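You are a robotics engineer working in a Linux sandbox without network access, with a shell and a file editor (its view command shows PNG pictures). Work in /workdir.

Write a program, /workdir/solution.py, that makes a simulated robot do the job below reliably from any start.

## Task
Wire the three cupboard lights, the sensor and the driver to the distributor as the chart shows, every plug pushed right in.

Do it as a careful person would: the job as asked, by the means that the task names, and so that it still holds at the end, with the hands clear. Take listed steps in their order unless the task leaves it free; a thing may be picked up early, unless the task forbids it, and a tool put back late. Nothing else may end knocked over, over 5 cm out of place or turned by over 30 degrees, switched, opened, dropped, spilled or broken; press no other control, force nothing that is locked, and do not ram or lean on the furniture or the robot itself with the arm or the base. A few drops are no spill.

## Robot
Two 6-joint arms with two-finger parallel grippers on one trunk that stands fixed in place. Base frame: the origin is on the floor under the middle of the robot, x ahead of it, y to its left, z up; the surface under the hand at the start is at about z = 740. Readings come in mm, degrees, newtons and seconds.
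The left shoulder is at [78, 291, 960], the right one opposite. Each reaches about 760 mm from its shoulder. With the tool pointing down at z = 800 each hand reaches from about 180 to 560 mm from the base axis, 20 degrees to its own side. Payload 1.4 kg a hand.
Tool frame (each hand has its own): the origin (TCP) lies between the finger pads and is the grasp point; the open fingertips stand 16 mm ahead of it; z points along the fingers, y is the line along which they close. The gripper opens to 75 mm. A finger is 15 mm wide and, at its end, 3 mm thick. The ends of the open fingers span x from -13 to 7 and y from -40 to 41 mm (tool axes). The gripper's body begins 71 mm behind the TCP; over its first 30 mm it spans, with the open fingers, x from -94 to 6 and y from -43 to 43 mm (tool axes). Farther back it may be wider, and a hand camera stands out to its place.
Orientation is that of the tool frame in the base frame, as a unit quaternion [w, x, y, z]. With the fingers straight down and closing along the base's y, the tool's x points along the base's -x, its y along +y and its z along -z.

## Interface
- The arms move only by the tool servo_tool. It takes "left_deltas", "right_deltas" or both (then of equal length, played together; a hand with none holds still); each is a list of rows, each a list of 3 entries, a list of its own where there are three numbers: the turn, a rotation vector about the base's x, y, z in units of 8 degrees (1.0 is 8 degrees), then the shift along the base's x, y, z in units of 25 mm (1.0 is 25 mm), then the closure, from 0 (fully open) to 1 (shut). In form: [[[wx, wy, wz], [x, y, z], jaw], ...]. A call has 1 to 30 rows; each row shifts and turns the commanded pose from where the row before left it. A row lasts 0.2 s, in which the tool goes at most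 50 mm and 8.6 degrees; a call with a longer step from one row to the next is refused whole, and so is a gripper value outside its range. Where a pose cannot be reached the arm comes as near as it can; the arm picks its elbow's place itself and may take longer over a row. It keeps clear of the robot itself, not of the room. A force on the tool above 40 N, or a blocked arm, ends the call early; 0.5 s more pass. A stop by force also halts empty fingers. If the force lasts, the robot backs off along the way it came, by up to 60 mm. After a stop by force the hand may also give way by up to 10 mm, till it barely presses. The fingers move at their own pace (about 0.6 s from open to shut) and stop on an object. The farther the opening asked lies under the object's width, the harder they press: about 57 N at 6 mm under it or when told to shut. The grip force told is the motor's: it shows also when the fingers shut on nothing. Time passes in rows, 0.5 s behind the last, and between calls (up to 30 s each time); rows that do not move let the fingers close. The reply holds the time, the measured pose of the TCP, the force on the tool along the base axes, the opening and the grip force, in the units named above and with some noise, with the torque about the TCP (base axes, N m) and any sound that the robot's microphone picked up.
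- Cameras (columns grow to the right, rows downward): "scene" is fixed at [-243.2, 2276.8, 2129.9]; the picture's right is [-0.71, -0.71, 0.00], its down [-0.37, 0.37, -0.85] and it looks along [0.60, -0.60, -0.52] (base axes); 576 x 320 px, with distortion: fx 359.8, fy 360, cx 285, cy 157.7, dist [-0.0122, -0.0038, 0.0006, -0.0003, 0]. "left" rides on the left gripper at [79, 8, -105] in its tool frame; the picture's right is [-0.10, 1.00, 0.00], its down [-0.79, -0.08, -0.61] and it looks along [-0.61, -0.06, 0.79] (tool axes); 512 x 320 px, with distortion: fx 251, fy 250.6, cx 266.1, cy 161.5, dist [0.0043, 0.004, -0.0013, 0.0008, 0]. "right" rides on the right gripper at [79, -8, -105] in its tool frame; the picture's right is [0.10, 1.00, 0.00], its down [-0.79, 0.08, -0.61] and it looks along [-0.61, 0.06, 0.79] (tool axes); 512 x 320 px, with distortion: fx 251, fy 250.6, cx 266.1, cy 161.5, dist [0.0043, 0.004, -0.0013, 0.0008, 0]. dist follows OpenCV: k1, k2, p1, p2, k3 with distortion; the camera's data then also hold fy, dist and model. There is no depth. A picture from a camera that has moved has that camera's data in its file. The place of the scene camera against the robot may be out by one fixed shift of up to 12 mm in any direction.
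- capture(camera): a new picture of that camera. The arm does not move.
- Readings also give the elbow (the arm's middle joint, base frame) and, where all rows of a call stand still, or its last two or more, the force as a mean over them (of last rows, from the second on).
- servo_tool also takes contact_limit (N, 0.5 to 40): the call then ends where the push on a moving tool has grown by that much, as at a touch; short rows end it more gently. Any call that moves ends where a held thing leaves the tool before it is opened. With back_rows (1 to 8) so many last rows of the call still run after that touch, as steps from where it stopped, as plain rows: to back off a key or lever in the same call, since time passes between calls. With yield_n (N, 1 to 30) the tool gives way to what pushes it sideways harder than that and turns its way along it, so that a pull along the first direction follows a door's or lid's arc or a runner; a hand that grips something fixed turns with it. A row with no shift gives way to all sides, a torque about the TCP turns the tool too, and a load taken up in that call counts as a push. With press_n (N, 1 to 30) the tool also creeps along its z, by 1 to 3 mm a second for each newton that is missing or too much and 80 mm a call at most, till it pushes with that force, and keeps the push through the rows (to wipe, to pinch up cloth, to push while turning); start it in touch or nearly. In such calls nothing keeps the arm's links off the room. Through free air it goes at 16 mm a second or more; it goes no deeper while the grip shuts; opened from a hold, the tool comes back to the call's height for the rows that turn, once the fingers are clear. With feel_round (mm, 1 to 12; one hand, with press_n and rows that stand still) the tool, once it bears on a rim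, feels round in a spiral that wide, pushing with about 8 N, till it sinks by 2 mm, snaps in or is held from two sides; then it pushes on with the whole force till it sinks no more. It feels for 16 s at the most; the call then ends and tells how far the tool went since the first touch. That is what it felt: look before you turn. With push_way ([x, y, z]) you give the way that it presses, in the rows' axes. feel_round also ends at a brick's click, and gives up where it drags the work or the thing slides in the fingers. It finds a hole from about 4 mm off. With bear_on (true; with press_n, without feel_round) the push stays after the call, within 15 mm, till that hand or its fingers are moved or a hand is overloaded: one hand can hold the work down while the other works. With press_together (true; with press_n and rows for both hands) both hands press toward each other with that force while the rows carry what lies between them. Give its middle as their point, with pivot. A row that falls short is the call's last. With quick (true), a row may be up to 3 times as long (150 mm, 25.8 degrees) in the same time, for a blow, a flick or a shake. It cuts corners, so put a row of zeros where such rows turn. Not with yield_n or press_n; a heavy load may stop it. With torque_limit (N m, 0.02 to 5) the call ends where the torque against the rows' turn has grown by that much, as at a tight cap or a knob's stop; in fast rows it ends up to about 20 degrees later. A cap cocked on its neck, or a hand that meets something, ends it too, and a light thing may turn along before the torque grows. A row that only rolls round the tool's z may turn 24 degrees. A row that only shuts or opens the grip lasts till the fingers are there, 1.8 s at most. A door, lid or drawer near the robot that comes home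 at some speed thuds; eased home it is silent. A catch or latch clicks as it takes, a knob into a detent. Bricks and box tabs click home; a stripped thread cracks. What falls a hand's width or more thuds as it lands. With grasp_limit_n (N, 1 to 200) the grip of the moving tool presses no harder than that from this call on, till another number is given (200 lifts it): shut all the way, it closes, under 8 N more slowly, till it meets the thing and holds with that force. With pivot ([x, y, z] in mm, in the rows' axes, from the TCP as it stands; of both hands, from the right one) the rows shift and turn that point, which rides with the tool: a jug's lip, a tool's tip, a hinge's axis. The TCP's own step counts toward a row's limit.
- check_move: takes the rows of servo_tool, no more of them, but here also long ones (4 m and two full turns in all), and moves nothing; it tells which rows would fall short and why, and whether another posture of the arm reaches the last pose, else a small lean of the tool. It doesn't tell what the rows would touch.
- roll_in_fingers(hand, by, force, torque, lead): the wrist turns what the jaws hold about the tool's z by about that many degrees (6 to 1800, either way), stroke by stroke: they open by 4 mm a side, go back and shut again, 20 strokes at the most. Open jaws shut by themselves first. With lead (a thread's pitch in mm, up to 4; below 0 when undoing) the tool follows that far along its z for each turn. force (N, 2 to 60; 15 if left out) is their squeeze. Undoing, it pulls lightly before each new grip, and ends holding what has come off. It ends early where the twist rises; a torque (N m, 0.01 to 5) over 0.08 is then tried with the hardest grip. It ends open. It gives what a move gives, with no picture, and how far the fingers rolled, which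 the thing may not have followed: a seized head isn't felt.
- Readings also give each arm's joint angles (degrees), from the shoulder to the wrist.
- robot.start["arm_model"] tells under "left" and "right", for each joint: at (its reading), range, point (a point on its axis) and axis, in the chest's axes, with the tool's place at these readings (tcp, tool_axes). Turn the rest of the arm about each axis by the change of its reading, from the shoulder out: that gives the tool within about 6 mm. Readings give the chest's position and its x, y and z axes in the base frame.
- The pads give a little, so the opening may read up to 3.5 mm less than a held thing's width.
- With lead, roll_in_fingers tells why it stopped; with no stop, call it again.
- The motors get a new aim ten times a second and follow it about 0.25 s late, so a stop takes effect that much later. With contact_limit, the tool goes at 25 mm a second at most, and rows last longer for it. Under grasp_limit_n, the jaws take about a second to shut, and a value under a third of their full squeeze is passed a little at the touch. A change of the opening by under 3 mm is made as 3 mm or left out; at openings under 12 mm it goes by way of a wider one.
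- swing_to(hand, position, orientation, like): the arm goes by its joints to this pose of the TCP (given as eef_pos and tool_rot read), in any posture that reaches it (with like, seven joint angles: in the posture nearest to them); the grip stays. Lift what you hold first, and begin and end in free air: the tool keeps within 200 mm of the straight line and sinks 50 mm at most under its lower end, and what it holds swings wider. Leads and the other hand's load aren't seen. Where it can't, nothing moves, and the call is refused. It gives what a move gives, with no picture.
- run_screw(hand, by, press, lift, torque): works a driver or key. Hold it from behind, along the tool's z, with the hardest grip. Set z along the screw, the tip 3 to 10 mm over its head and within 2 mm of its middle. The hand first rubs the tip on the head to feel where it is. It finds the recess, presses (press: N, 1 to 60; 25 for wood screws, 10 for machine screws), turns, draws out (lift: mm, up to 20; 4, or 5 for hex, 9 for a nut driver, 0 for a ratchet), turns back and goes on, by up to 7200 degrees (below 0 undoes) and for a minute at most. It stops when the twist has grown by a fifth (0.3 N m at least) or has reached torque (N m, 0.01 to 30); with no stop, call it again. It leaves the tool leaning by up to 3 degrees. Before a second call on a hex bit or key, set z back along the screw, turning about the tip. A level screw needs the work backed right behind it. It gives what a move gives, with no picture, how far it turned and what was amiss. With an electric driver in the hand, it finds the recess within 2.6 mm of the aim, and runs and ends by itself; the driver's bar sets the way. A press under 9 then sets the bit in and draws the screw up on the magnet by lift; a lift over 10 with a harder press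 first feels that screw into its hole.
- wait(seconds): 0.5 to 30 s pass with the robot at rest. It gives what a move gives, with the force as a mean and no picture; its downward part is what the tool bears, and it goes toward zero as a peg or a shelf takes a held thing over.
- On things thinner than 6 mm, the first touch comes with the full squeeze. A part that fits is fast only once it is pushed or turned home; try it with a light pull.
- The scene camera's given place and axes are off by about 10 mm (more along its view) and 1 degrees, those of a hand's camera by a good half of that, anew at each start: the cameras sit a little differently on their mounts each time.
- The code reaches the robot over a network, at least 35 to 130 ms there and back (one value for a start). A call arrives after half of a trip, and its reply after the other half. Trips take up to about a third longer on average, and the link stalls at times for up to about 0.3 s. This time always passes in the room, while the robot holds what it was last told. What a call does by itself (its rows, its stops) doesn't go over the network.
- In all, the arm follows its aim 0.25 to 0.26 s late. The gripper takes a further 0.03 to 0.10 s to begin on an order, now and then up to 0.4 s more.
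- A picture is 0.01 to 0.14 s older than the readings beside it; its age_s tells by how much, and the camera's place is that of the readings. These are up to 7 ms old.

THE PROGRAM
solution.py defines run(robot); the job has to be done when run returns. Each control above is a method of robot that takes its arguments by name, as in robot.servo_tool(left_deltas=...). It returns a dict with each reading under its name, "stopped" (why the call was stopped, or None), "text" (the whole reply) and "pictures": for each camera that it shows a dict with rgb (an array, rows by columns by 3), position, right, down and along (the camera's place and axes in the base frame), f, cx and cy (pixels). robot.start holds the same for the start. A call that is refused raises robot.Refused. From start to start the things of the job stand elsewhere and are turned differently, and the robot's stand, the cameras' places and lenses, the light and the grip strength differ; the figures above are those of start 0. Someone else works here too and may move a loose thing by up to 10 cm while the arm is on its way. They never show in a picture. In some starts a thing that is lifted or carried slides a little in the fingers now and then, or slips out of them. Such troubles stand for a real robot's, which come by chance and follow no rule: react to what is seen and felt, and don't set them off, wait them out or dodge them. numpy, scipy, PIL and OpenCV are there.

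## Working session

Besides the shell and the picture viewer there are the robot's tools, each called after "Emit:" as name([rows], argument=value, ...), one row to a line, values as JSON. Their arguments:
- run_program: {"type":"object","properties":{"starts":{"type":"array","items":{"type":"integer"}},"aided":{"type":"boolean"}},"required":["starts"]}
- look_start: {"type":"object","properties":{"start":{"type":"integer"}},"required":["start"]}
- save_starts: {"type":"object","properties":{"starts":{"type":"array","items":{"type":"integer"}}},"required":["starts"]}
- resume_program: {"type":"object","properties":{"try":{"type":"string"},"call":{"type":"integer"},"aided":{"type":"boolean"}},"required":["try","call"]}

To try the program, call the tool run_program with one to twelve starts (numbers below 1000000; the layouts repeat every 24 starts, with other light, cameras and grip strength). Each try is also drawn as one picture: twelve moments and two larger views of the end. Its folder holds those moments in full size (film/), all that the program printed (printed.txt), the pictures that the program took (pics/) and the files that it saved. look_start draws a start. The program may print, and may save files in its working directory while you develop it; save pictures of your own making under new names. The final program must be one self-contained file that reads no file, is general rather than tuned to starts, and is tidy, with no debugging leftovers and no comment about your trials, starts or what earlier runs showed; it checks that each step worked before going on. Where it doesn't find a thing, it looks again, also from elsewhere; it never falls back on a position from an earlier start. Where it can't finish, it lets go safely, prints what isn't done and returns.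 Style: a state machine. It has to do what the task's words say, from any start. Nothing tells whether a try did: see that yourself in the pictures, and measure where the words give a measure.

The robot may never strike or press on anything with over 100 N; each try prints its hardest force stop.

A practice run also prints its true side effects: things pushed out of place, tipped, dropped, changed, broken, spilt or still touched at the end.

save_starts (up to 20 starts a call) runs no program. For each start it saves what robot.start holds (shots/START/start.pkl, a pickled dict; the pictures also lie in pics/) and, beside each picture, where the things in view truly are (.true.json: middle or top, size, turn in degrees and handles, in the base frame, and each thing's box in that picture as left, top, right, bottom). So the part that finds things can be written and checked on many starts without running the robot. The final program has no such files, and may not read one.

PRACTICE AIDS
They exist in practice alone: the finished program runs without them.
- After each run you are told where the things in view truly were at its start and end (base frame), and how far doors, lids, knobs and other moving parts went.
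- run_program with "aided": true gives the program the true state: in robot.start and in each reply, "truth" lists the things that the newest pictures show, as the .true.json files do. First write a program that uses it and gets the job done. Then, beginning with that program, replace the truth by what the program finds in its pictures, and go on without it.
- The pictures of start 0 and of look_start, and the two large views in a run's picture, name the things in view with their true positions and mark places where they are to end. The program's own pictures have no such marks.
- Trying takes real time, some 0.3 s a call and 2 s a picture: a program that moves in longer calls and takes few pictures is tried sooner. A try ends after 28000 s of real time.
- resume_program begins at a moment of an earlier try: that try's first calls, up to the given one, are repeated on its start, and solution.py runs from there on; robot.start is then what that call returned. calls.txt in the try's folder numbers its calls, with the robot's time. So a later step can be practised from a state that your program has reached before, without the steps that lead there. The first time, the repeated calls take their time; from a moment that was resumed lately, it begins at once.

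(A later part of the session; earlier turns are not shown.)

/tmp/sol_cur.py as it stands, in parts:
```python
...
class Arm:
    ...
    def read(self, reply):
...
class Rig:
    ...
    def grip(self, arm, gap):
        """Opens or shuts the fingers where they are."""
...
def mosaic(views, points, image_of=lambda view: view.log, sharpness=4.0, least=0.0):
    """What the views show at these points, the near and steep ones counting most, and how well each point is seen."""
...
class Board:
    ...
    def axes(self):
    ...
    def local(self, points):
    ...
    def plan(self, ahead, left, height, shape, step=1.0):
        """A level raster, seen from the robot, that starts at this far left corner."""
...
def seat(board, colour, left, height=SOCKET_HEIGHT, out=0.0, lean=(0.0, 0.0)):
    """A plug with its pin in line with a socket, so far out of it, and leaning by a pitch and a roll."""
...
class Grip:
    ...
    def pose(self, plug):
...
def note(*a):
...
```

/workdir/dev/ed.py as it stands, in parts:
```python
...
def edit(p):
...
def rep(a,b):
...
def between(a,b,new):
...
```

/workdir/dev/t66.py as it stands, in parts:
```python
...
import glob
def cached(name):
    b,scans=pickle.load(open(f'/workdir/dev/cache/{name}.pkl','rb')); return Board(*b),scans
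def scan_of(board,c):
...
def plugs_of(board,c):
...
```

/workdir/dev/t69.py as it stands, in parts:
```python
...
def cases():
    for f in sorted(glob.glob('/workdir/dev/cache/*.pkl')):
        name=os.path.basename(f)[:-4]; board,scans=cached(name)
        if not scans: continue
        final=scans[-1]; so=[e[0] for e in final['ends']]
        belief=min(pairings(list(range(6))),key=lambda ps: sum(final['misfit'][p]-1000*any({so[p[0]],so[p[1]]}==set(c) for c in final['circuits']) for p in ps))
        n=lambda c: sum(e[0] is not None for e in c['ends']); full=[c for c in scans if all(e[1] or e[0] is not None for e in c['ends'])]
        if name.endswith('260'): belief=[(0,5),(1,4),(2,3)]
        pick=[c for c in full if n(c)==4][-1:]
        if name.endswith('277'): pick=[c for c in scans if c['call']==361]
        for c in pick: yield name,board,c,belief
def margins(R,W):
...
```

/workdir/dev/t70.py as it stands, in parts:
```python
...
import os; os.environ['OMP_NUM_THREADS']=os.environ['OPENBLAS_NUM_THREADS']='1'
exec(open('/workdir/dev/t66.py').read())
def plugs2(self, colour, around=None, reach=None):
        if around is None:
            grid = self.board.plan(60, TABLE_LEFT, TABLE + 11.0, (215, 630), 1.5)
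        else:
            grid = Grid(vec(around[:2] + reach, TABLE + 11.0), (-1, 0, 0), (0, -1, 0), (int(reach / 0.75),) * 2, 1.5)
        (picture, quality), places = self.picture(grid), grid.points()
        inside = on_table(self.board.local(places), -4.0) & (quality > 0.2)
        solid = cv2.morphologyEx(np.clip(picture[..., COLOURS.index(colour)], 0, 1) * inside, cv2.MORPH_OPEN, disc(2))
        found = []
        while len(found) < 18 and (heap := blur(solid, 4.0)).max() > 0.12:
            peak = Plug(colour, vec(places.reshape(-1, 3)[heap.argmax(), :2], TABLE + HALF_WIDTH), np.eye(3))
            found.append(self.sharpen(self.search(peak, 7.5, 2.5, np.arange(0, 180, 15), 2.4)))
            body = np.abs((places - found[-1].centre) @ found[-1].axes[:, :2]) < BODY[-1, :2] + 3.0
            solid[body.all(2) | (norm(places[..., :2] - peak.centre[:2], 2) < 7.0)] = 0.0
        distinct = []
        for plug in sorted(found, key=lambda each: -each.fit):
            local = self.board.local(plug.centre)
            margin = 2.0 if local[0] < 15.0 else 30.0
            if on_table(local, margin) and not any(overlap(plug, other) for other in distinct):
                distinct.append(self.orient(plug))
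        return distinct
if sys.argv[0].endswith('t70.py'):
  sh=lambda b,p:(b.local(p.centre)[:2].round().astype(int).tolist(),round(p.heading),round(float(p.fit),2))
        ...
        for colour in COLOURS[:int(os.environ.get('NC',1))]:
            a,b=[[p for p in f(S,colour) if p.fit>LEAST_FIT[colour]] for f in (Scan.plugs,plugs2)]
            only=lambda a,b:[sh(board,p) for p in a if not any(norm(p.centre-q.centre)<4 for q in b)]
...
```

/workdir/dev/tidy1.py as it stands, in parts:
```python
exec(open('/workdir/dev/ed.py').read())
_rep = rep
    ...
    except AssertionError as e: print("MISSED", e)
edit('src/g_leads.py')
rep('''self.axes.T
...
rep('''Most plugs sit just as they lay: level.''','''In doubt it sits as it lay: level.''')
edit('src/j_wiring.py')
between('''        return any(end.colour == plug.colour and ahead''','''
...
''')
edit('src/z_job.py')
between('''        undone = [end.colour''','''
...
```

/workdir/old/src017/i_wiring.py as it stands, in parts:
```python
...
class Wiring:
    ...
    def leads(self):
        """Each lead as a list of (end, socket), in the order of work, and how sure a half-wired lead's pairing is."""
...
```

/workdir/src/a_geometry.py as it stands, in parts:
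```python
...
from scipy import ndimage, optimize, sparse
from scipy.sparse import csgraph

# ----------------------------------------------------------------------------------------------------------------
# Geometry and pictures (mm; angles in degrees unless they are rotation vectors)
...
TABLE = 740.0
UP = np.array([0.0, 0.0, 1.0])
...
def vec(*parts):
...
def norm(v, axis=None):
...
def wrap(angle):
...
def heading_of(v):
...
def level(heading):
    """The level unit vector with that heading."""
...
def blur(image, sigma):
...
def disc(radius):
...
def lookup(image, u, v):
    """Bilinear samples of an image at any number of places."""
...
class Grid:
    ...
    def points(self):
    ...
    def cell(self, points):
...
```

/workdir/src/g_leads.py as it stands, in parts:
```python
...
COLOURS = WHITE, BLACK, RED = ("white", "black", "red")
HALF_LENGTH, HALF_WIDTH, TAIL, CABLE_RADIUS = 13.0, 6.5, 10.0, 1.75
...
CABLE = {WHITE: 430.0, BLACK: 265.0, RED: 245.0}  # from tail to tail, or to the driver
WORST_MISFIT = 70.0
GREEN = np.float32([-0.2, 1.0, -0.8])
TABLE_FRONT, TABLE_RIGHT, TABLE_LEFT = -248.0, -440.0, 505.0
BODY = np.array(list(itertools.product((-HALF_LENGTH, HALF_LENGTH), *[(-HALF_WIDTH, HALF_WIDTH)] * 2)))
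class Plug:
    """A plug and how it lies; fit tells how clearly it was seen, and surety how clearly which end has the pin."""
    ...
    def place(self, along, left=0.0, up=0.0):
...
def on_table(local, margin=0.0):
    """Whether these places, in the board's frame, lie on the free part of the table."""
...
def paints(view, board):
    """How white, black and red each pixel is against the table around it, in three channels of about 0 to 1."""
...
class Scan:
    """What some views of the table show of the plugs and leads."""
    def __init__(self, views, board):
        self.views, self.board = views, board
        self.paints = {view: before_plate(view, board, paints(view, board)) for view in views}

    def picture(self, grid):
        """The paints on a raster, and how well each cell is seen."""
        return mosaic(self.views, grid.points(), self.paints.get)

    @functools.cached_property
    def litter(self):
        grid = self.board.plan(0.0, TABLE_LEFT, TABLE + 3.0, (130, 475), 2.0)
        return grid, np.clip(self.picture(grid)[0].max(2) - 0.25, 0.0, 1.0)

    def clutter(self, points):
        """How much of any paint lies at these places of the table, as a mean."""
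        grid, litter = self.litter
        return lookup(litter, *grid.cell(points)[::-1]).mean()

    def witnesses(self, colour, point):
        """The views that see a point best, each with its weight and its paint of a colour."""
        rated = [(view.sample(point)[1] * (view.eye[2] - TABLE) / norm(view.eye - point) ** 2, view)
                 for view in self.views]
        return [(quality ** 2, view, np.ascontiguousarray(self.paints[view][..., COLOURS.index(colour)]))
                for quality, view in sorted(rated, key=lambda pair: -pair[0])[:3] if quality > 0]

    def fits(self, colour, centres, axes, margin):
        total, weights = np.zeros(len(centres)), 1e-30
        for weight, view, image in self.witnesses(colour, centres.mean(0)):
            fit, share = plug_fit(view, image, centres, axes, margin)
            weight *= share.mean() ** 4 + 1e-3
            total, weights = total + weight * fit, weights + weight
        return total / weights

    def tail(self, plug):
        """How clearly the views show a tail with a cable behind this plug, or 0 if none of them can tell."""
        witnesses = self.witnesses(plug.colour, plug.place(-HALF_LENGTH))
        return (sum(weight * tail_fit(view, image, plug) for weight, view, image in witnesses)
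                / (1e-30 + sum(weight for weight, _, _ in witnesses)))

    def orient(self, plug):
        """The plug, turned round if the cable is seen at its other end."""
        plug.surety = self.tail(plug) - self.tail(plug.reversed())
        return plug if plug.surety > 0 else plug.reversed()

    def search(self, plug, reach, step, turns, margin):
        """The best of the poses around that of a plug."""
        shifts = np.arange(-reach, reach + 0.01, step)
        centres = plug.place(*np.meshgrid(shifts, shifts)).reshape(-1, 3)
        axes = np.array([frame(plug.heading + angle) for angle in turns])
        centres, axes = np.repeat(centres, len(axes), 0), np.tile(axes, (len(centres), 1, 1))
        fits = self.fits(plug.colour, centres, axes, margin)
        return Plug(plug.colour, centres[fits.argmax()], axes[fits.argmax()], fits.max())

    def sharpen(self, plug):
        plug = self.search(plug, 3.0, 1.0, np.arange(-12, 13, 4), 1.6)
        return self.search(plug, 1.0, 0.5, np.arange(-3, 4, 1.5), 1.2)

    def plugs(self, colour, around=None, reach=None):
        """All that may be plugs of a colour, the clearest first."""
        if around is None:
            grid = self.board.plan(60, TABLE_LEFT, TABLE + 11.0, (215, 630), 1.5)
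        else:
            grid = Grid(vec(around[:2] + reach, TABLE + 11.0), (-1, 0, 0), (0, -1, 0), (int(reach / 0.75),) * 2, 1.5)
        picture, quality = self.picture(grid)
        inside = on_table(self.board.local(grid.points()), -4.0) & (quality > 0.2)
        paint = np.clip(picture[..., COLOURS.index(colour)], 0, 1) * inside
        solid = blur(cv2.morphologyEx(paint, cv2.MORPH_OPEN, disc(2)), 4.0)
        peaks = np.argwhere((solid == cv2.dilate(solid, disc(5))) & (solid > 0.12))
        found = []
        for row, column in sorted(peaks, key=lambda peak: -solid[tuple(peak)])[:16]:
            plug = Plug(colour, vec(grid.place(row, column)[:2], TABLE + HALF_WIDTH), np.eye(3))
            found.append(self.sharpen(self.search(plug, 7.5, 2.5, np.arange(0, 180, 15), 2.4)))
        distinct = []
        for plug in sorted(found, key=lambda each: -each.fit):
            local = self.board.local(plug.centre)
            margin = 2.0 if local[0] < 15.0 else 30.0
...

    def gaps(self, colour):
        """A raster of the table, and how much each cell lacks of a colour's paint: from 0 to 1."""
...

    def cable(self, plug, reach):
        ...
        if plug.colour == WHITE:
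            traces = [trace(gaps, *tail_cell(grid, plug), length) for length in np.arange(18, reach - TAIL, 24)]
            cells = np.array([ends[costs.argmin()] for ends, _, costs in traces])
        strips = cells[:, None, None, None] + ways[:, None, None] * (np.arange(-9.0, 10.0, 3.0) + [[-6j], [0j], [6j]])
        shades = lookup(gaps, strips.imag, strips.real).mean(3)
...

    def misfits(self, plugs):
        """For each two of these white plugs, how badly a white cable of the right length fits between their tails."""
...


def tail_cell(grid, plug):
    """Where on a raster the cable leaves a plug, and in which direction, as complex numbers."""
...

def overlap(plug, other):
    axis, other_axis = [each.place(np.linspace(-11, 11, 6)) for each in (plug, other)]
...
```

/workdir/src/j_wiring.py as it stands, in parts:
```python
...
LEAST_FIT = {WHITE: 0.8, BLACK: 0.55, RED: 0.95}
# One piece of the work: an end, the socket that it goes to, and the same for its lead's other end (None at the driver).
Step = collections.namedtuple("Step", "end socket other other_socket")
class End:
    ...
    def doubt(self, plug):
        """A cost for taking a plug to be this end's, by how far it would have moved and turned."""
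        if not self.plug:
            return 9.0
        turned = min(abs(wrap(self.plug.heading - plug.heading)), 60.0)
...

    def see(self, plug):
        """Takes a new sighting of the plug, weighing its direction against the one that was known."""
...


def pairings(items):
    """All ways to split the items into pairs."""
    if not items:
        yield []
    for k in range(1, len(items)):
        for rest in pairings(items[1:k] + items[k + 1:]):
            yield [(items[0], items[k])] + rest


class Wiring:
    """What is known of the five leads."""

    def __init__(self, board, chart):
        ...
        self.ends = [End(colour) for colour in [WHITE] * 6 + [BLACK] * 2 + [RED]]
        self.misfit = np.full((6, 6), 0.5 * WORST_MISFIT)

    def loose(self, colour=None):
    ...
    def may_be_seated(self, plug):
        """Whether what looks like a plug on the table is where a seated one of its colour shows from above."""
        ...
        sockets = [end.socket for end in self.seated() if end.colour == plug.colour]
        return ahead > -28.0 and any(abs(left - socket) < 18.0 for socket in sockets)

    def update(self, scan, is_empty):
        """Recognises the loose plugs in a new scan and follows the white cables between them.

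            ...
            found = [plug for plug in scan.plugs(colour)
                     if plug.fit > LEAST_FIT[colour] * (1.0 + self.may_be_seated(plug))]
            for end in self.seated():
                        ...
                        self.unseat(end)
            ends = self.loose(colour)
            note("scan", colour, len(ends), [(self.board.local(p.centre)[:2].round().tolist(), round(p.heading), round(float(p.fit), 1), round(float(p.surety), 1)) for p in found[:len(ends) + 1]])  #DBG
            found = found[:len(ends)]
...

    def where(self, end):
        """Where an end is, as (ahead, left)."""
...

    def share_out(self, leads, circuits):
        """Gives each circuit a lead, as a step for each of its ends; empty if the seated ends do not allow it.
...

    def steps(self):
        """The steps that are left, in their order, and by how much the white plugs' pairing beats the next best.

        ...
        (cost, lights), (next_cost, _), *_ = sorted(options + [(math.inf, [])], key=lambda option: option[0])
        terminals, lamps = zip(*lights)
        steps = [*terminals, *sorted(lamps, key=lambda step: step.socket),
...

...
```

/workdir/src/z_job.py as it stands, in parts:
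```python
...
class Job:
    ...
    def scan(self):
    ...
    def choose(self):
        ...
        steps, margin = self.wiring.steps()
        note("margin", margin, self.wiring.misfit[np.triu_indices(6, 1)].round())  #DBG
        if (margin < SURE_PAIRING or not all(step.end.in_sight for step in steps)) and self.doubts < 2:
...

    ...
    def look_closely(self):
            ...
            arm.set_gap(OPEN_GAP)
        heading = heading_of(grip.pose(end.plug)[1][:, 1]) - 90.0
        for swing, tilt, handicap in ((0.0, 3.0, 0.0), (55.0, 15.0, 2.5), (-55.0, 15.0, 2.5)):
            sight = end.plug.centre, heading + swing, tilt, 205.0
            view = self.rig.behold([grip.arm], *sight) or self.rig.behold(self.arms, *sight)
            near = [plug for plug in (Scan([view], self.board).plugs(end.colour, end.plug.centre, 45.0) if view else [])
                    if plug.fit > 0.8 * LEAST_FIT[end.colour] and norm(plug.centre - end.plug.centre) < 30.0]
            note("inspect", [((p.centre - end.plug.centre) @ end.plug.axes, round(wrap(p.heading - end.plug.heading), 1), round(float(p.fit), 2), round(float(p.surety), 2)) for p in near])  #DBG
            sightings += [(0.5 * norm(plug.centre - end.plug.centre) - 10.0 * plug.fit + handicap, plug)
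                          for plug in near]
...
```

```bash
cd /workdir; cat > /tmp/e1.py <<'E'
exec(open('/workdir/dev/ed.py').read())
edit('src/a_geometry.py')
rep("from scipy.sparse import csgraph\n","from scipy.sparse import csgraph\nfrom scipy.spatial.distance import cdist\n")
edit('src/g_leads.py')
rep('''WORST_MISFIT = 70.0
''','''STRIDES, LAYERS, LAYER = 72, 17, 3.0  # a white cable is traced in so many strides, through so many layers of 3 mm
STRIDE, LOWEST = CABLE[WHITE] / STRIDES, TABLE + 2.0
# The ways in which a cable may bend in one stride, as tangents sideways and upward.
BENDS = np.array([(0.0, 0.0)] + [size * level(angle)[:2] for size in (0.1, 0.27, 0.53) for angle in range(0, 360, 45)])
''')
between('''        picture, quality = self.picture(grid)
        inside = on_table(self.board.local(grid.points()), -4.0)''','''        distinct = []
''','''        (picture, quality), places, found = self.picture(grid), grid.points(), []
        inside = on_table(self.board.local(places), -4.0) & (quality > 0.2)
        solid = cv2.morphologyEx(np.clip(picture[..., COLOURS.index(colour)], 0, 1) * inside, cv2.MORPH_OPEN, disc(2))
        while len(found) < 24 and (heaps := blur(solid, 4.0)).max() > 0.12:
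            peak = Plug(colour, vec(places.reshape(-1, 3)[heaps.argmax(), :2], TABLE + HALF_WIDTH), np.eye(3))
            found.append(self.sharpen(self.search(peak, 7.5, 2.5, np.arange(0, 180, 15), 2.4)))
            body = np.abs((places - found[-1].centre) @ found[-1].axes[:, :2]) < BODY[-1, :2] + 3.0
            solid[body.all(2) | (norm(places[..., :2] - peak.centre[:2], 2) < 8.5)] = 0.0
''')
rep('''            traces = [trace(gaps, *tail_cell(grid, plug), length) for length in np.arange(18, reach - TAIL, 24)]
            cells = np.array([ends[costs.argmin()] for ends, _, costs in traces])
''','''            strides = itertools.islice(self.trace(plug), 3, math.ceil((reach - TAIL) / STRIDE), 4)
            cells = np.array([complex(*grid.cell(places[costs.argmin()])) for places, _, costs in strides])
''')
between('''    def misfits(self, plugs):''','''def overlap(plug, other):''','''    @functools.cached_property
    def voids(self):
        """A raster, and how much its cells lack of white paint in each layer; the one above them lacks all of it."""
        grid = self.board.plan(20.0, TABLE_LEFT, LOWEST, (193, 630), 1.5)
        whites = {view: np.clip(blur(paint[..., 0], 0.7) / 0.7, 0, 1)[..., None] for view, paint in self.paints.items()}
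        layers = (mosaic(self.views, grid.points() + k * LAYER * UP, whites.get, 2.0) for k in range(LAYERS))
        lacks = [np.where(quality > 0.2, 1.0 - white[..., 0], 0.6) for white, quality in layers]
        return grid, np.float32(np.vstack(lacks + [np.ones(grid.shape)]))

    def toll(self, points):
        """What it costs a white cable to pass these points: for the paint that is not there, and for their height."""
        (grid, lacks), height = self.voids, points[..., 2] - LOWEST
        (rows, columns), depth = grid.cell(points), grid.shape[0]
        rows = np.clip(rows, 0, depth - 1) + depth * np.clip(np.round(height / LAYER), 0, LAYERS)
        return 2.5 * lookup(lacks, columns, rows) ** 2 + 0.003 * height

    def trace(self, plug):
        """Yields, stride by stride, the places, directions and costs of the best lines that leave a white plug."""
        places, ways, costs = plug.place([-HALF_LENGTH - TAIL]), -plug.axes[:, :1].T, np.zeros(1)
        for _ in range(STRIDES + 1):
            yield places, ways, costs
            side = np.cross(UP, ways)
            side /= norm(side, 1)[:, None] + 1e-6
            ways = ways[:, None] + BENDS @ np.stack([side, np.cross(ways, side)], 1)
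            ways[..., 2] = np.maximum(ways[..., 2], (LOWEST - places[:, 2:]) / STRIDE)
            ways /= norm(ways, 2)[..., None]
            middles, places = [places[:, None] + part * STRIDE * ways for part in (0.5, 1.0)]
            costs = costs[:, None] + 6.0 * (BENDS ** 2).sum(1) + self.toll(middles) + self.toll(places)
            best = np.unravel_index(costs.argsort(None)[:12000], costs.shape)
            places, ways, costs = places[best], ways[best], costs[best]
            keep = np.union1d(firsts(places / 2.7, ways / 0.18)[:1500], firsts(places / 7.0, ways / 0.5)[:600])
            places, ways, costs = places[keep], ways[keep], costs[keep]

    def misfits(self, plugs):
        """For each two of these white plugs, how badly a white cable of the right length fits between their tails."""
        traces = [list(itertools.islice(self.trace(plug), 0, None, STRIDES // 6)) for plug in plugs]
        return [min(map(meeting, one, other[::-1])) for one, other in itertools.combinations(traces, 2)]


def firsts(places, ways):
    """The indices, in order, of those lines that are the first with their rounded place and direction."""
    cells = np.round(np.c_[places, ways]) @ [1.0, 1e3, 1e6, 1e9, 1e11, 1e13]
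    return np.sort(np.unique(cells, return_index=True)[1])


def meeting(lines, others):
    """The least cost at which one of some lines meets one of the others head on."""
    apart = cdist(np.c_[lines[0] / 3.0, 4.0 * lines[1]], np.c_[others[0] / 3.0, -4.0 * others[1]], "sqeuclidean")
    return (lines[2][:, None] + apart + others[2]).min()


''')
edit('src/j_wiring.py')
rep('''# One piece of the work:''','''WORST_MISFIT = 50.0  # a cable that fits worse than this has not been traced
CERTAIN = 120.0  # the most that can speak against a pairing of the white plugs
# One piece of the work:''')
between('''        if not self.plug:
            return 9.0''','''    def see(self''','''        if not self.plug or not plug:
            return 0.0
        turned = min(abs(wrap(self.plug.heading - plug.heading)), 60.0)
        return 14.0 * math.log(math.hypot(norm(self.plug.centre - plug.centre), 0.5 * turned, 3.0))

''')
between('''def pairings(items):''','''class Wiring:''','''def pairings(items):
    """All ways to split the items into pairs."""
    if not items:
        yield frozenset()
    for k in range(1, len(items)):
        for rest in pairings(items[1:k] + items[k + 1:]):
            yield rest | {frozenset((items[0], items[k]))}


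''')
rep('''    """What is known of the five leads."""
''','''    """What is known of the five leads, with a cost for each way in which the white ends may belong together."""
''')
rep('''        self.misfit = np.full((6, 6), 0.5 * WORST_MISFIT)
''','''        self.costs = dict.fromkeys(pairings(self.ends[:6]), 0.0)
''')
rep("abs(left - socket) < 18.0 for","abs(left - socket) < 30.0 for")
rep("""        \"\"\"Recognises the loose plugs in a new scan and follows the white cables between them.""","""        \"\"\"Recognises the loose plugs in a new scan and follows the white cables.""")
rep("(1.0 + self.may_be_seated(plug))","(1.0 + 0.6 * self.may_be_seated(plug))")
between('''            ends = self.loose(colour)
            note("scan"''','''    def where(self''','''            note("scan", colour, len(self.loose(colour)), [(self.board.local(p.centre)[:2].round().tolist(), round(p.heading), round(float(p.fit), 1), round(float(p.surety), 1)) for p in found[:len(self.loose(colour)) + 1]])  #DBG
            self.recognise(self.loose(colour), found)
        self.follow(scan)

    def recognise(self, ends, plugs):
        """Gives the ends the plugs that have moved least, and allows that two of them may have been mixed up."""
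        plugs = (plugs + [None] * len(ends))[:len(ends)]
        doubts = np.reshape([end.doubt(plug) for end in ends for plug in plugs], (len(ends), len(ends)))
        given = dict(zip(ends, [plugs[k] for k in optimize.linear_sum_assignment(doubts)[1]]))
        for one, other in itertools.combinations(ends, 2):
            swap = {one: other, other: one}
            toll = sum(end.doubt(given[swap[end]]) - end.doubt(given[end]) for end in swap)
            for pairing, cost in list(self.costs.items()):
                mixed = frozenset(frozenset(swap.get(end, end) for end in lead) for lead in pairing)
                self.costs[mixed] = min(self.costs[mixed], cost + toll)
        for end, plug in given.items():
            end.in_sight = False
            if plug:
                end.see(plug)

    def follow(self, scan):
        """Weighs the pairings by how well white cables can be traced between the plugs. Small differences count little."""
        plugs = {end: end.plug if end.socket is None else seat(self.board, WHITE, end.socket)
                 for end in self.ends[:6] if end.in_sight or end.socket is not None}
        misfits = dict(zip(map(frozenset, itertools.combinations(plugs, 2)), scan.misfits(plugs.values())))
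        sums = vec([sum(min(misfits.get(lead, math.inf), WORST_MISFIT) for lead in pairing) for pairing in self.costs])
        excess = sums - sums.min()
        costs = vec(*self.costs.values()) + excess ** 2 / (excess + 20.0)
        self.costs = dict(zip(self.costs, np.minimum(costs - costs.min(), CERTAIN)))
        note("traced", [(*[self.where(e).round().astype(int).tolist() for e in sorted(lead, key=lambda e: self.where(e)[1])], round(c)) for lead, c in misfits.items() if c < 60], "best", [sorted(self.where(e).round().astype(int).tolist() for e in lead) for lead in min(self.costs, key=self.costs.get)], np.sort(costs - costs.min())[1:3].round())  #DBG

''')
between('''    def steps(self):''','''        terminals, lamps = zip(*lights)''','''    def options(self):
        """The pairings that the seated ends allow, the likeliest first, each as its cost and the lights' steps."""
        options = [(cost, self.share_out([list(lead) for lead in pairing], self.circuits))
                   for pairing, cost in self.costs.items()]
        return sorted((option for option in options if option[1]), key=lambda option: option[0])

    def steps(self):
        """The steps that are left, in their order, and by how much the white plugs' pairing beats the next best.

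        The lights' terminals go first, from the left, and then the lights, from the right: so no lead has to be
        carried over one that lies on it. The sensor follows, and the driver is last.
        """
        (cost, lights), (next_cost, _), *_ = *self.options(), (math.inf, [])
''')
edit('src/z_job.py')
rep('''        note("margin", margin, self.wiring.misfit[np.triu_indices(6, 1)].round())  #DBG''','''        note("margin", round(min(margin, 999)))  #DBG''')
rep('''        heading = heading_of(grip.pose(end.plug)[1][:, 1]) - 90.0
''','''        heading = heading_of(grip.pose(end.plug)[1][:, 1]) - 90.0
        others = [other.plug.centre for other in self.wiring.loose(end.colour) if other is not end and other.in_sight]
''')
rep('''                    if plug.fit > 0.8 * LEAST_FIT[end.colour] and norm(plug.centre - end.plug.centre) < 30.0]
''','''                    if plug.fit > 0.8 * LEAST_FIT[end.colour]
                    and norm(plug.centre - end.plug.centre) < min([30.0, *(norm(plug.centre - at) for at in others)])]
''')
edit(None)
E
python3 /tmp/e1.py; cat > dev/t72.py <<'E'
"""the program's own tracer on the test set"""
import os; os.environ['OMP_NUM_THREADS']=os.environ['OPENBLAS_NUM_THREADS']='1'
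exec(open('/workdir/dev/t69.py').read())
np.set_printoptions(precision=0,suppress=True,linewidth=200); R=[]; t=time.time()
for name,board,c,belief in cases():
    C=np.zeros((6,6,1)); C[np.triu_indices(6,1)]=np.array(scan_of(board,c).misfits(plugs_of(board,c)))[:,None]; C+=C.transpose(1,0,2)
    R.append((name,c['call'],C,belief,[e[0] for e in c['ends']],[t for t,_ in c['circuits']]))
T=np.array([[C.min(2)[p] for p in b] for _,_,C,b,*_ in R]); print(len(R),round((time.time()-t)/len(R),1),'true',np.percentile(T,[10,50,75,90,95]))
for W in (50,70):
    M=margins(R,W); print('  W',W,np.percentile(M,[10,25,50]),[(R[k][0][-3:],round(M[k])) for k in M.argsort()[:9]],flush=True)
E
sed -i 's/^    final=scans\[-1\]; so=/    final=scans[-1]; so=/' dev/t69.py; cat >> dev/t66.py <<'E'
E
python3 - <<'E'
s=open('/workdir/dev/t66.py').read()
s=s.replace("def cached(name):","def pairings(items):\n    if not items: yield []\n    for k in range(1,len(items)):\n        for rest in pairings(items[1:k]+items[k+1:]): yield [(items[0],items[k])]+rest\ndef cached(name):")
open('/workdir/dev/t66.py','w').write(s)
s=open('/workdir/dev/t70.py').read()
i=s.index("def plugs2"); j=s.index("if sys.argv[0]")
old=open('/workdir/old/src053/g_leads.py').read(); a=old.index("    def plugs(self"); b=old.index("    def gaps(")
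import textwrap
s=s[:i]+textwrap.dedent(old[a:b]).replace("def plugs(","def plugs1(")+s[j:].replace("(Scan.plugs,plugs2)","(plugs1,Scan.plugs)")
open('/workdir/dev/t70.py','w').write(s)
E
(python3 dev/t72.py > /tmp/c1.txt 2>&1; EVERY=4 NC=3 python3 dev/t70.py '032*' >> /tmp/c1.txt 2>&1) & (sleep 3; EVERY=4 NC=3 python3 dev/t70.py '053*' '041*' '033*' > /tmp/c2.txt 2>&1); wait; cat /tmp/c1.txt /tmp/c2.txt
```

```text
47 3.9 true [  9.  14.  38. 107. 283.]
  W 50 [ 5. 24. 36.] [('196', 0), ('467', 0), ('264', 0), ('195', 3), ('198', 5), ('224', 6), ('227', 9), ('229', 12), ('258', 12)]
  W 70 [ 5. 35. 58.] [('196', 0), ('467', 0), ('264', 0), ('195', 3), ('198', 5), ('224', 6), ('229', 12), ('258', 12), ('212', 26)]
218 89 black lost [([-12, -49], -79, 0.76)] new [([-15, -40], 105, 0.88)]
232 516 white lost [] new [([-14, -47], 164, 0.89)]
236 213 white lost [([-157, 174], -96, 0.82)] new [([-159, 164], -100, 0.9)]
395 714 black lost [] new [([-210, -318], 64, 0.97)]
395 909 white lost [] new [([-11, -12], 110, 0.86)]
419 712 black lost [([-195, -341], 34, 0.98)] new [([-189, -339], -69, 0.97), ([-242, -289], 16, 0.83)]
260 218 white lost [([-159, 231], 88, 0.8)] new [([-159, 222], -90, 0.88)]
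260 639 white lost [] new [([-13, -49], -166, 0.98)]
277 245 white lost [] new [([-19, 349], -84, 1.45)]
277 548 white lost [] new [([-17, 349], 92, 1.63)]
467 448 black lost [] new [([-161, -363], -114, 1.02), ([-215, -315], -67, 0.92)]
```

```bash
cd /workdir; L=-100 W=400 S=0.8 COLS=1 python3 dev/mo.py 041_start419 712; cp view/a.png /tmp/a1.png; L=-100 W=400 S=0.8 COLS=2 python3 dev/mo.py 053_start467 448 417; python3 -c "
import cv2,numpy as np; cv2.imwrite('/workdir/view/a.png',np.hstack([cv2.imread('/tmp/a1.png'),cv2.imread('/workdir/view/a.png')]))"; grep -E "scan black|TROUBLE" runs/053_start467/log.txt | cut -c1-170 | head -50
```

```text
[86 123s] scan black 2 [([-71.0, -7.0], -136, 1.6, 1.2), ([-65.0, 296.0], 40, 1.1, 0.7)]
[100 144s] scan black 2 [([-70.0, -7.0], -136, 1.5, 1.2), ([-65.0, 295.0], 40, 1.0, 0.6)]
[116 167s] scan black 2 [([-71.0, -6.0], -136, 1.5, 1.1), ([-65.0, 296.0], 41, 1.3, 0.8), ([-205.0, -325.0], -57, 0.9, 0.5)]
[149 234s] scan black 2 [([-70.0, 103.0], -69, 1.5, 1.4), ([-58.0, 338.0], 2, 1.1, 0.2), ([-166.0, -379.0], -9, 1.0, 0.8)]
[210 358s] scan black 2 [([-70.0, 102.0], -71, 1.4, 1.4), ([-57.0, 337.0], 6, 1.1, 0.5)]
[269 471s] scan black 2 [([-74.0, 98.0], -71, 1.5, 1.3), ([-57.0, 335.0], 5, 1.1, 0.4)]
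[269 471s] TROUBLE INSPECT the white plug is not where it was
[285 502s] scan black 2 [([-75.0, 98.0], -69, 1.2, 1.2), ([-57.0, 335.0], 7, 1.1, 0.5)]
[301 525s] scan black 2 [([-75.0, 99.0], -67, 1.5, 1.2), ([-162.0, -364.0], -105, 1.2, 1.0), ([-60.0, 335.0], 6, 1.1, 0.5)]
[301 525s] TROUBLE INSPECT the white plug is not where it was
[317 556s] scan black 2 [([-74.0, 98.0], -71, 1.3, 1.1), ([-57.0, 334.0], 8, 1.0, 0.6)]
[333 579s] scan black 2 [([-74.0, 99.0], -67, 1.3, 1.1), ([-58.0, 336.0], 8, 1.1, 0.8)]
[365 646s] scan black 2 [([-75.0, 99.0], -68, 1.3, 1.1), ([-58.0, 335.0], 11, 1.2, 0.7)]
[417 742s] scan black 2 [([-75.0, 99.0], -68, 1.5, 1.4), ([-60.0, 334.0], 7, 1.2, 0.7), ([-196.0, -336.0], -60, 1.0, 0.4)]
[448 806s] scan black 2 [([-75.0, 99.0], -67, 1.5, 1.2), ([-163.0, -364.0], -104, 1.3, 1.2), ([-59.0, 334.0], 3, 1.1, 0.2)]
[499 896s] scan black 2 [([-75.0, 99.0], -68, 1.5, 1.3), ([-163.0, -364.0], -104, 1.2, 1.2), ([-58.0, 335.0], 4, 1.2, 0.5)]
[499 896s] TROUBLE INSPECT the white plug is not where it was
[515 923s] scan black 2 [([-75.0, 98.0], -69, 1.2, 1.1), ([-58.0, 334.0], 8, 1.1, 0.7)]
[515 923s] TROUBLE INSPECT the black plug is not where it was
[533 953s] scan black 2 [([-74.0, 99.0], -68, 1.4, 1.2), ([-59.0, 333.0], 10, 1.0, 0.8)]
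[561 1015s] scan black 2 [([-120.0, 209.0], -6, 1.4, 1.1), ([-76.0, 93.0], -22, 1.3, 1.5)]
[594 1080s] scan black 2 [([-75.0, 92.0], -23, 1.3, 1.4), ([-50.0, 140.0], -52, 1.1, 1.1)]
[594 1080s] TROUBLE INSPECT the white plug is not where it was
[612 1108s] scan black 2 [([-76.0, 92.0], -23, 1.4, 1.3), ([-50.0, 140.0], -52, 1.3, 0.9)]
[643 1160s] scan black 2 [([-77.0, 92.0], -22, 1.3, 1.2), ([-51.0, 141.0], -54, 1.2, 0.9)]
[714 1314s] TROUBLE INSERT the plug does not go home
[734 1351s] scan black 2 [([-82.0, 84.0], -49, 1.4, 1.0), ([-54.0, 143.0], -71, 1.2, 1.1), ([-7.0, -28.0], -135, 0.9, 0.0)]
[788 1448s] scan black 2 [([-82.0, 84.0], -49, 1.4, 1.1), ([-54.0, 144.0], -71, 1.3, 0.9), ([-7.0, -28.0], -135, 0.7, 0.1)]
[788 1448s] TROUBLE INSPECT the white plug is not where it was
[806 1482s] scan black 2 [([-82.0, 85.0], -48, 1.6, 1.4), ([-55.0, 145.0], -71, 1.3, 1.2)]
[806 1482s] TROUBLE INSPECT the white plug is not where it was
[822 1516s] scan black 2 [([-83.0, 84.0], -48, 1.4, 1.1), ([-54.0, 145.0], -71, 1.3, 1.0)]
[822 1516s] TROUBLE INSPECT the white plug is not where it was
[838 1548s] scan black 2 [([-83.0, 85.0], -49, 1.4, 1.2), ([-55.0, 145.0], -71, 1.3, 0.9)]
[866 1601s] scan black 2 [([-79.0, 69.0], -59, 1.4, 1.1), ([-54.0, 148.0], -69, 1.3, 0.9)]
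[896 1664s] scan black 2 [([-93.0, 46.0], -47, 1.5, 1.1), ([-34.0, 141.0], -44, 1.1, 0.6), ([-6.0, -215.0], 46, 0.6, 0.4)]
[945 1757s] scan black 2 [([-101.0, 46.0], -88, 1.4, 1.1), ([-29.0, 180.0], -66, 1.1, 0.7)]
[991 1838s] scan black 1 [([-29.0, 186.0], -61, 1.2, 0.6)]
[1052 1949s] scan black 0 []
[1091 2018s] TROUBLE RESEAT something lies under the fingers
[1109 2046s] scan black 0 [([-162.0, -368.0], -116, 1.0, 0.7)]
```

View /workdir/view/a.png

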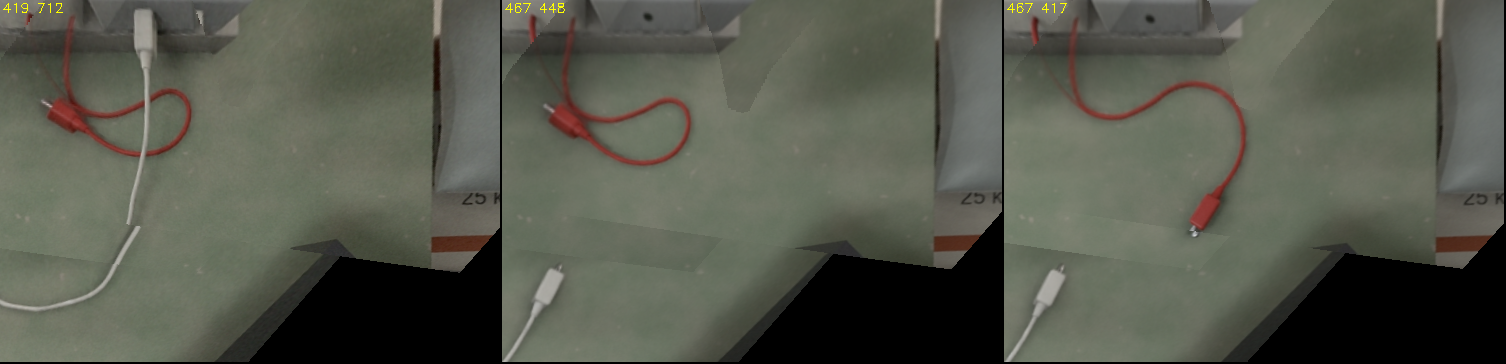

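```bash
cd /workdir; grep -E -B7 "TROUBLE INSPECT the white" runs/053_start467/log.txt | grep -E "plan|inspect|TROUBLE|scan white" | sed -E 's/ z \[.*\] / /' | cut -c1-200; cat src/d_motion.py | sed -n 1,194p | grep -n "def behold" -A32
```

```text
[269 471s] plan white [-143.  383.] 38 to -48.0 left cost 9.9  PICK along -3 roll 0.0 goal ([-204.0, 319.0], 18)
[269 471s] inspect []
[269 471s] inspect []
[269 471s] inspect []
[269 471s] TROUBLE INSPECT the white plug is not where it was
[301 525s] plan white [-144.  382.] 37 to -48.0 left cost 6.5  DRAW along 0 roll 0.0 goal ([-176.0, 386.0], 37)
[301 525s] inspect []
[301 525s] inspect []
[301 525s] inspect []
[301 525s] TROUBLE INSPECT the white plug is not where it was
[499 896s] plan white [-34. 272.] 58 to 213.0 right cost 8.0  PICK along -3 roll 0.0 goal ([-75.0, 235.0], 38)
[499 896s] inspect []
[499 896s] inspect []
[499 896s] inspect []
[499 896s] TROUBLE INSPECT the white plug is not where it was
[594 1080s] plan white [-32. 273.] 59 to 213.0 right cost 10.7  PICK along -7 roll 0.0 goal ([-92.0, 213.0], 59)
[594 1080s] inspect []
[594 1080s] inspect []
[594 1080s] inspect []
[594 1080s] TROUBLE INSPECT the white plug is not where it was
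[788 1448s] plan white [-113.  335.] 48 to 297.0 right cost 7.8  PICK along -7 roll 24 goal None
[788 1448s] inspect []
[788 1448s] inspect []
[788 1448s] inspect []
[788 1448s] TROUBLE INSPECT the white plug is not where it was
[806 1482s] plan white [-114.  334.] 46 to 297.0 right cost 10.5  PICK along -7 roll 24 goal None
[806 1482s] inspect []
[806 1482s] inspect []
[806 1482s] inspect []
[806 1482s] TROUBLE INSPECT the white plug is not where it was
[822 1516s] plan white [-113.  336.] 48 to 297.0 left cost 6.2  DRAW along 0 roll 0.0 goal ([-145.0, 334.0], 48)
[822 1516s] inspect []
[822 1516s] inspect []
[822 1516s] inspect []
[822 1516s] TROUBLE INSPECT the white plug is not where it was
180:    def behold(self, arms, point, heading, tilt, distance):
181-        """A view of a point from as near to this direction as one of the arms gets, or None."""
182-        options = []
183-        for swing, lean, (rank, arm) in itertools.product((0, -20, 20, -45, 45), (0, 12, -10, 25, 40), enumerate(arms)):
184-            tool = tool_axes(heading + swing, tilt + lean)
185-            tcp = point - tool @ (arm.eye + distance * GAZE)
186-            options.append((math.hypot(swing, lean) / 20.0 + 0.4 * rank, arm, tcp, tool))
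187-        best, least = None, math.inf
188-        for cost, arm, tcp, tool in sorted(options, key=lambda option: option[0]):
189-            if cost < least and tcp[2] > BOX_TOP + 25.0:
190-                cost += max(arm.strain(tcp, tool) - 1.0, 0.0)
191-                best, least = ((arm, tcp, tool), cost) if cost < least else (best, least)
192-        if best:
193-            self.reach(*best)
194-        return best and self.look(best[0])
```

```bash
cd /workdir; ls; wc -l src/*.py; cat src/j_wiring.py
```

```text
dev
old
pics
runs
shots
solution.py
src
start0
view
   214 src/a_geometry.py
   171 src/b_arm.py
   194 src/c_calibration.py
   194 src/d_motion.py
   148 src/e_board.py
    81 src/f_chart.py
   323 src/g_leads.py
   285 src/h_plans.py
    63 src/i_outlines.py
   169 src/j_wiring.py
   530 src/z_job.py
  2372 total
# ----------------------------------------------------------------------------------------------------------------
# The wiring: which plugs belong to one lead, and which socket each of them is to go to
# ----------------------------------------------------------------------------------------------------------------

LEAST_FIT = {WHITE: 0.8, BLACK: 0.55, RED: 0.95}
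WORST_MISFIT = 50.0  # a cable that fits worse than this has not been traced
CERTAIN = 120.0  # the most that can speak against a pairing of the white plugs
# One piece of the work: an end, the socket that it goes to, and the same for its lead's other end (None at the driver).
Step = collections.namedtuple("Step", "end socket other other_socket")


class End:
    """One end of a lead: its plug as last seen, or the socket that it sits in."""

    def __init__(self, colour):
        self.colour, self.plug, self.socket, self.step = colour, None, None, None
        self.in_sight = self.snapped = False
        self.handled = self.balks = self.misses = self.reseats = 0
        self.failures, self.failed_at = [], None

    def mistrust(self, grip):
        """Counts a grip as a failure until the plug is lifted or seen to have left its place."""
        self.failures.append(grip)
        self.failed_at = self.plug.centre

    def doubt(self, plug):
        """A cost for taking a plug to be this end's, by how far it would have moved and turned."""
        if not self.plug or not plug:
            return 0.0
        turned = min(abs(wrap(self.plug.heading - plug.heading)), 60.0)
        return 14.0 * math.log(math.hypot(norm(self.plug.centre - plug.centre), 0.5 * turned, 3.0))

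    def see(self, plug):
        """Takes a new sighting of the plug, weighing its direction against the one that was known."""
        if self.plug and norm(self.plug.centre - plug.centre) < 30.0:
            plug.surety += 0.6 * self.plug.surety * (plug.axes[:, 0] @ self.plug.axes[:, 0])
        if self.failures and norm(self.failed_at - plug.centre) > 30.0:
            self.failures = self.failures[-1:]
        self.plug, self.in_sight = plug if plug.surety >= 0 else plug.reversed(), True


def pairings(items):
    """All ways to split the items into pairs."""
    if not items:
        yield frozenset()
    for k in range(1, len(items)):
        for rest in pairings(items[1:k] + items[k + 1:]):
            yield rest | {frozenset((items[0], items[k]))}


class Wiring:
    """What is known of the five leads, with a cost for each way in which the white ends may belong together."""

    def __init__(self, board, chart):
        self.board = board
        self.circuits = sorted(((TERMINALS[chart[lamp]], lamp) for lamp in LAMPS), reverse=True)
        self.ends = [End(colour) for colour in [WHITE] * 6 + [BLACK] * 2 + [RED]]
        self.costs = dict.fromkeys(pairings(self.ends[:6]), 0.0)

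    def loose(self, colour=None):
        return [end for end in self.ends if end.socket is None and colour in (None, end.colour)]

    def seated(self):
        return [end for end in self.ends if end.socket is not None]

    def unseat(self, end):
        print(f"A {end.colour} plug has come out of its socket.")
        note("OUT", end.socket)  #DBG
        end.plug, end.socket = Plug(end.colour, self.board.place(-60.0, end.socket, TABLE), np.eye(3)), None
        end.snapped, end.reseats = False, 0

    def may_be_seated(self, plug):
        """Whether what looks like a plug on the table is where a seated one of its colour shows from above."""
        ahead, left = self.board.local(plug.centre)[:2]
        sockets = [end.socket for end in self.seated() if end.colour == plug.colour]
        return ahead > -28.0 and any(abs(left - socket) < 30.0 for socket in sockets)

    def update(self, scan, is_empty):
        """Recognises the loose plugs in a new scan and follows the white cables.

        One plug too many on the table may have been pulled out: is_empty looks at the socket that an end was put in.
        """
        for colour in COLOURS:
            found = [plug for plug in scan.plugs(colour)
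                     if plug.fit > LEAST_FIT[colour] * (1.0 + 0.6 * self.may_be_seated(plug))]
            for end in self.seated():
                if end.colour == colour and len(found) > len(self.loose(colour)):
                    if scan.tail(seat(self.board, colour, end.socket)) < 0.0 and is_empty(end):
                        self.unseat(end)
            note("scan", colour, len(self.loose(colour)), [(self.board.local(p.centre)[:2].round().tolist(), round(p.heading), round(float(p.fit), 1), round(float(p.surety), 1)) for p in found[:len(self.loose(colour)) + 1]])  #DBG
            self.recognise(self.loose(colour), found)
        self.follow(scan)

    def recognise(self, ends, plugs):
        """Gives the ends the plugs that have moved least, and allows that two of them may have been mixed up."""
        plugs = (plugs + [None] * len(ends))[:len(ends)]
        doubts = np.reshape([end.doubt(plug) for end in ends for plug in plugs], (len(ends), len(ends)))
        given = dict(zip(ends, [plugs[k] for k in optimize.linear_sum_assignment(doubts)[1]]))
        for one, other in itertools.combinations(ends, 2):
            swap = {one: other, other: one}
            toll = sum(end.doubt(given[swap[end]]) - end.doubt(given[end]) for end in swap)
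            for pairing, cost in list(self.costs.items()):
                mixed = frozenset(frozenset(swap.get(end, end) for end in lead) for lead in pairing)
                self.costs[mixed] = min(self.costs[mixed], cost + toll)
        for end, plug in given.items():
            end.in_sight = False
            if plug:
                end.see(plug)

    def follow(self, scan):
        """Weighs the pairings by how well white cables can be traced between the plugs. Small differences count little."""
        plugs = {end: end.plug if end.socket is None else seat(self.board, WHITE, end.socket)
                 for end in self.ends[:6] if end.in_sight or end.socket is not None}
        misfits = dict(zip(map(frozenset, itertools.combinations(plugs, 2)), scan.misfits(plugs.values())))
        sums = vec([sum(min(misfits.get(lead, math.inf), WORST_MISFIT) for lead in pairing) for pairing in self.costs])
        excess = sums - sums.min()
        costs = vec(*self.costs.values()) + excess ** 2 / (excess + 20.0)
        self.costs = dict(zip(self.costs, np.minimum(costs - costs.min(), CERTAIN)))
        note("traced", [(*[self.where(e).round().astype(int).tolist() for e in sorted(lead, key=lambda e: self.where(e)[1])], round(c)) for lead, c in misfits.items() if c < 60], "best", [sorted(self.where(e).round().astype(int).tolist() for e in lead) for lead in min(self.costs, key=self.costs.get)], np.sort(costs - costs.min())[1:3].round())  #DBG

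    def where(self, end):
        """Where an end is, as (ahead, left)."""
        if end.socket is not None:
            return vec(0.0, end.socket)
        return self.board.local(end.plug.centre)[:2] if end.plug else vec(TABLE_FRONT, 0.0)

    def share_out(self, leads, circuits):
        """Gives each circuit a lead, as a step for each of its ends; empty if the seated ends do not allow it.

        The leads that lie nearer to the board get the earlier circuits, so that none ends under those wired before it.
        """
        options, ways_round = [], itertools.product((1, -1), repeat=len(leads))
        for order, flips in itertools.product(itertools.permutations(leads), ways_round):
            shares = [[Step(lead[::flip][k], circuit[k], lead[::flip][1 - k], circuit[1 - k]) for k in (0, 1)]
                      for lead, flip, circuit in zip(order, flips, circuits)]
            if all(step.end.socket in (None, step.socket) for share in shares for step in share):
                cost = sum(rank * self.where(step.end)[0] + (self.where(step.end)[1] - step.socket) ** 2 / 5000.0
                           for rank, share in enumerate(shares) for step in share)
                options.append((cost, shares))
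        return min(options, key=lambda option: option[0], default=(math.inf, []))[1]

    def options(self):
        """The pairings that the seated ends allow, the likeliest first, each as its cost and the lights' steps."""
        options = [(cost, self.share_out([list(lead) for lead in pairing], self.circuits))
                   for pairing, cost in self.costs.items()]
        return sorted((option for option in options if option[1]), key=lambda option: option[0])

    def steps(self):
        """The steps that are left, in their order, and by how much the white plugs' pairing beats the next best.

        The lights' terminals go first, from the left, and then the lights, from the right: so no lead has to be
        carried over one that lies on it. The sensor follows, and the driver is last.
        """
        (cost, lights), (next_cost, _), *_ = *self.options(), (math.inf, [])
        terminals, lamps = zip(*lights)
        steps = [*terminals, *sorted(lamps, key=lambda step: step.socket),
                 *self.share_out([self.ends[6:8]], [(TERMINALS["S"], SENSOR)])[0],
                 Step(self.ends[8], TERMINALS["IN"], None, DRIVER)]
        return [step for step in steps if step.end.socket is None], next_cost - cost

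    def is_in_the_way(self, step, first):
        """Whether a step's plug would be covered or shut out from its socket by the cable of the first step."""
        ahead, left = self.where(step.end)
        if step.end in (first.end, first.other):
            return False
        if step.end.colour == WHITE:
            return ahead > ARCH and abs(left - first.socket) < 40.0
        enclosed = (step.socket - first.socket) * (step.socket - first.other_socket) < 0
        return enclosed and (left - first.socket) * np.sign(step.socket - first.socket) < 35.0
```

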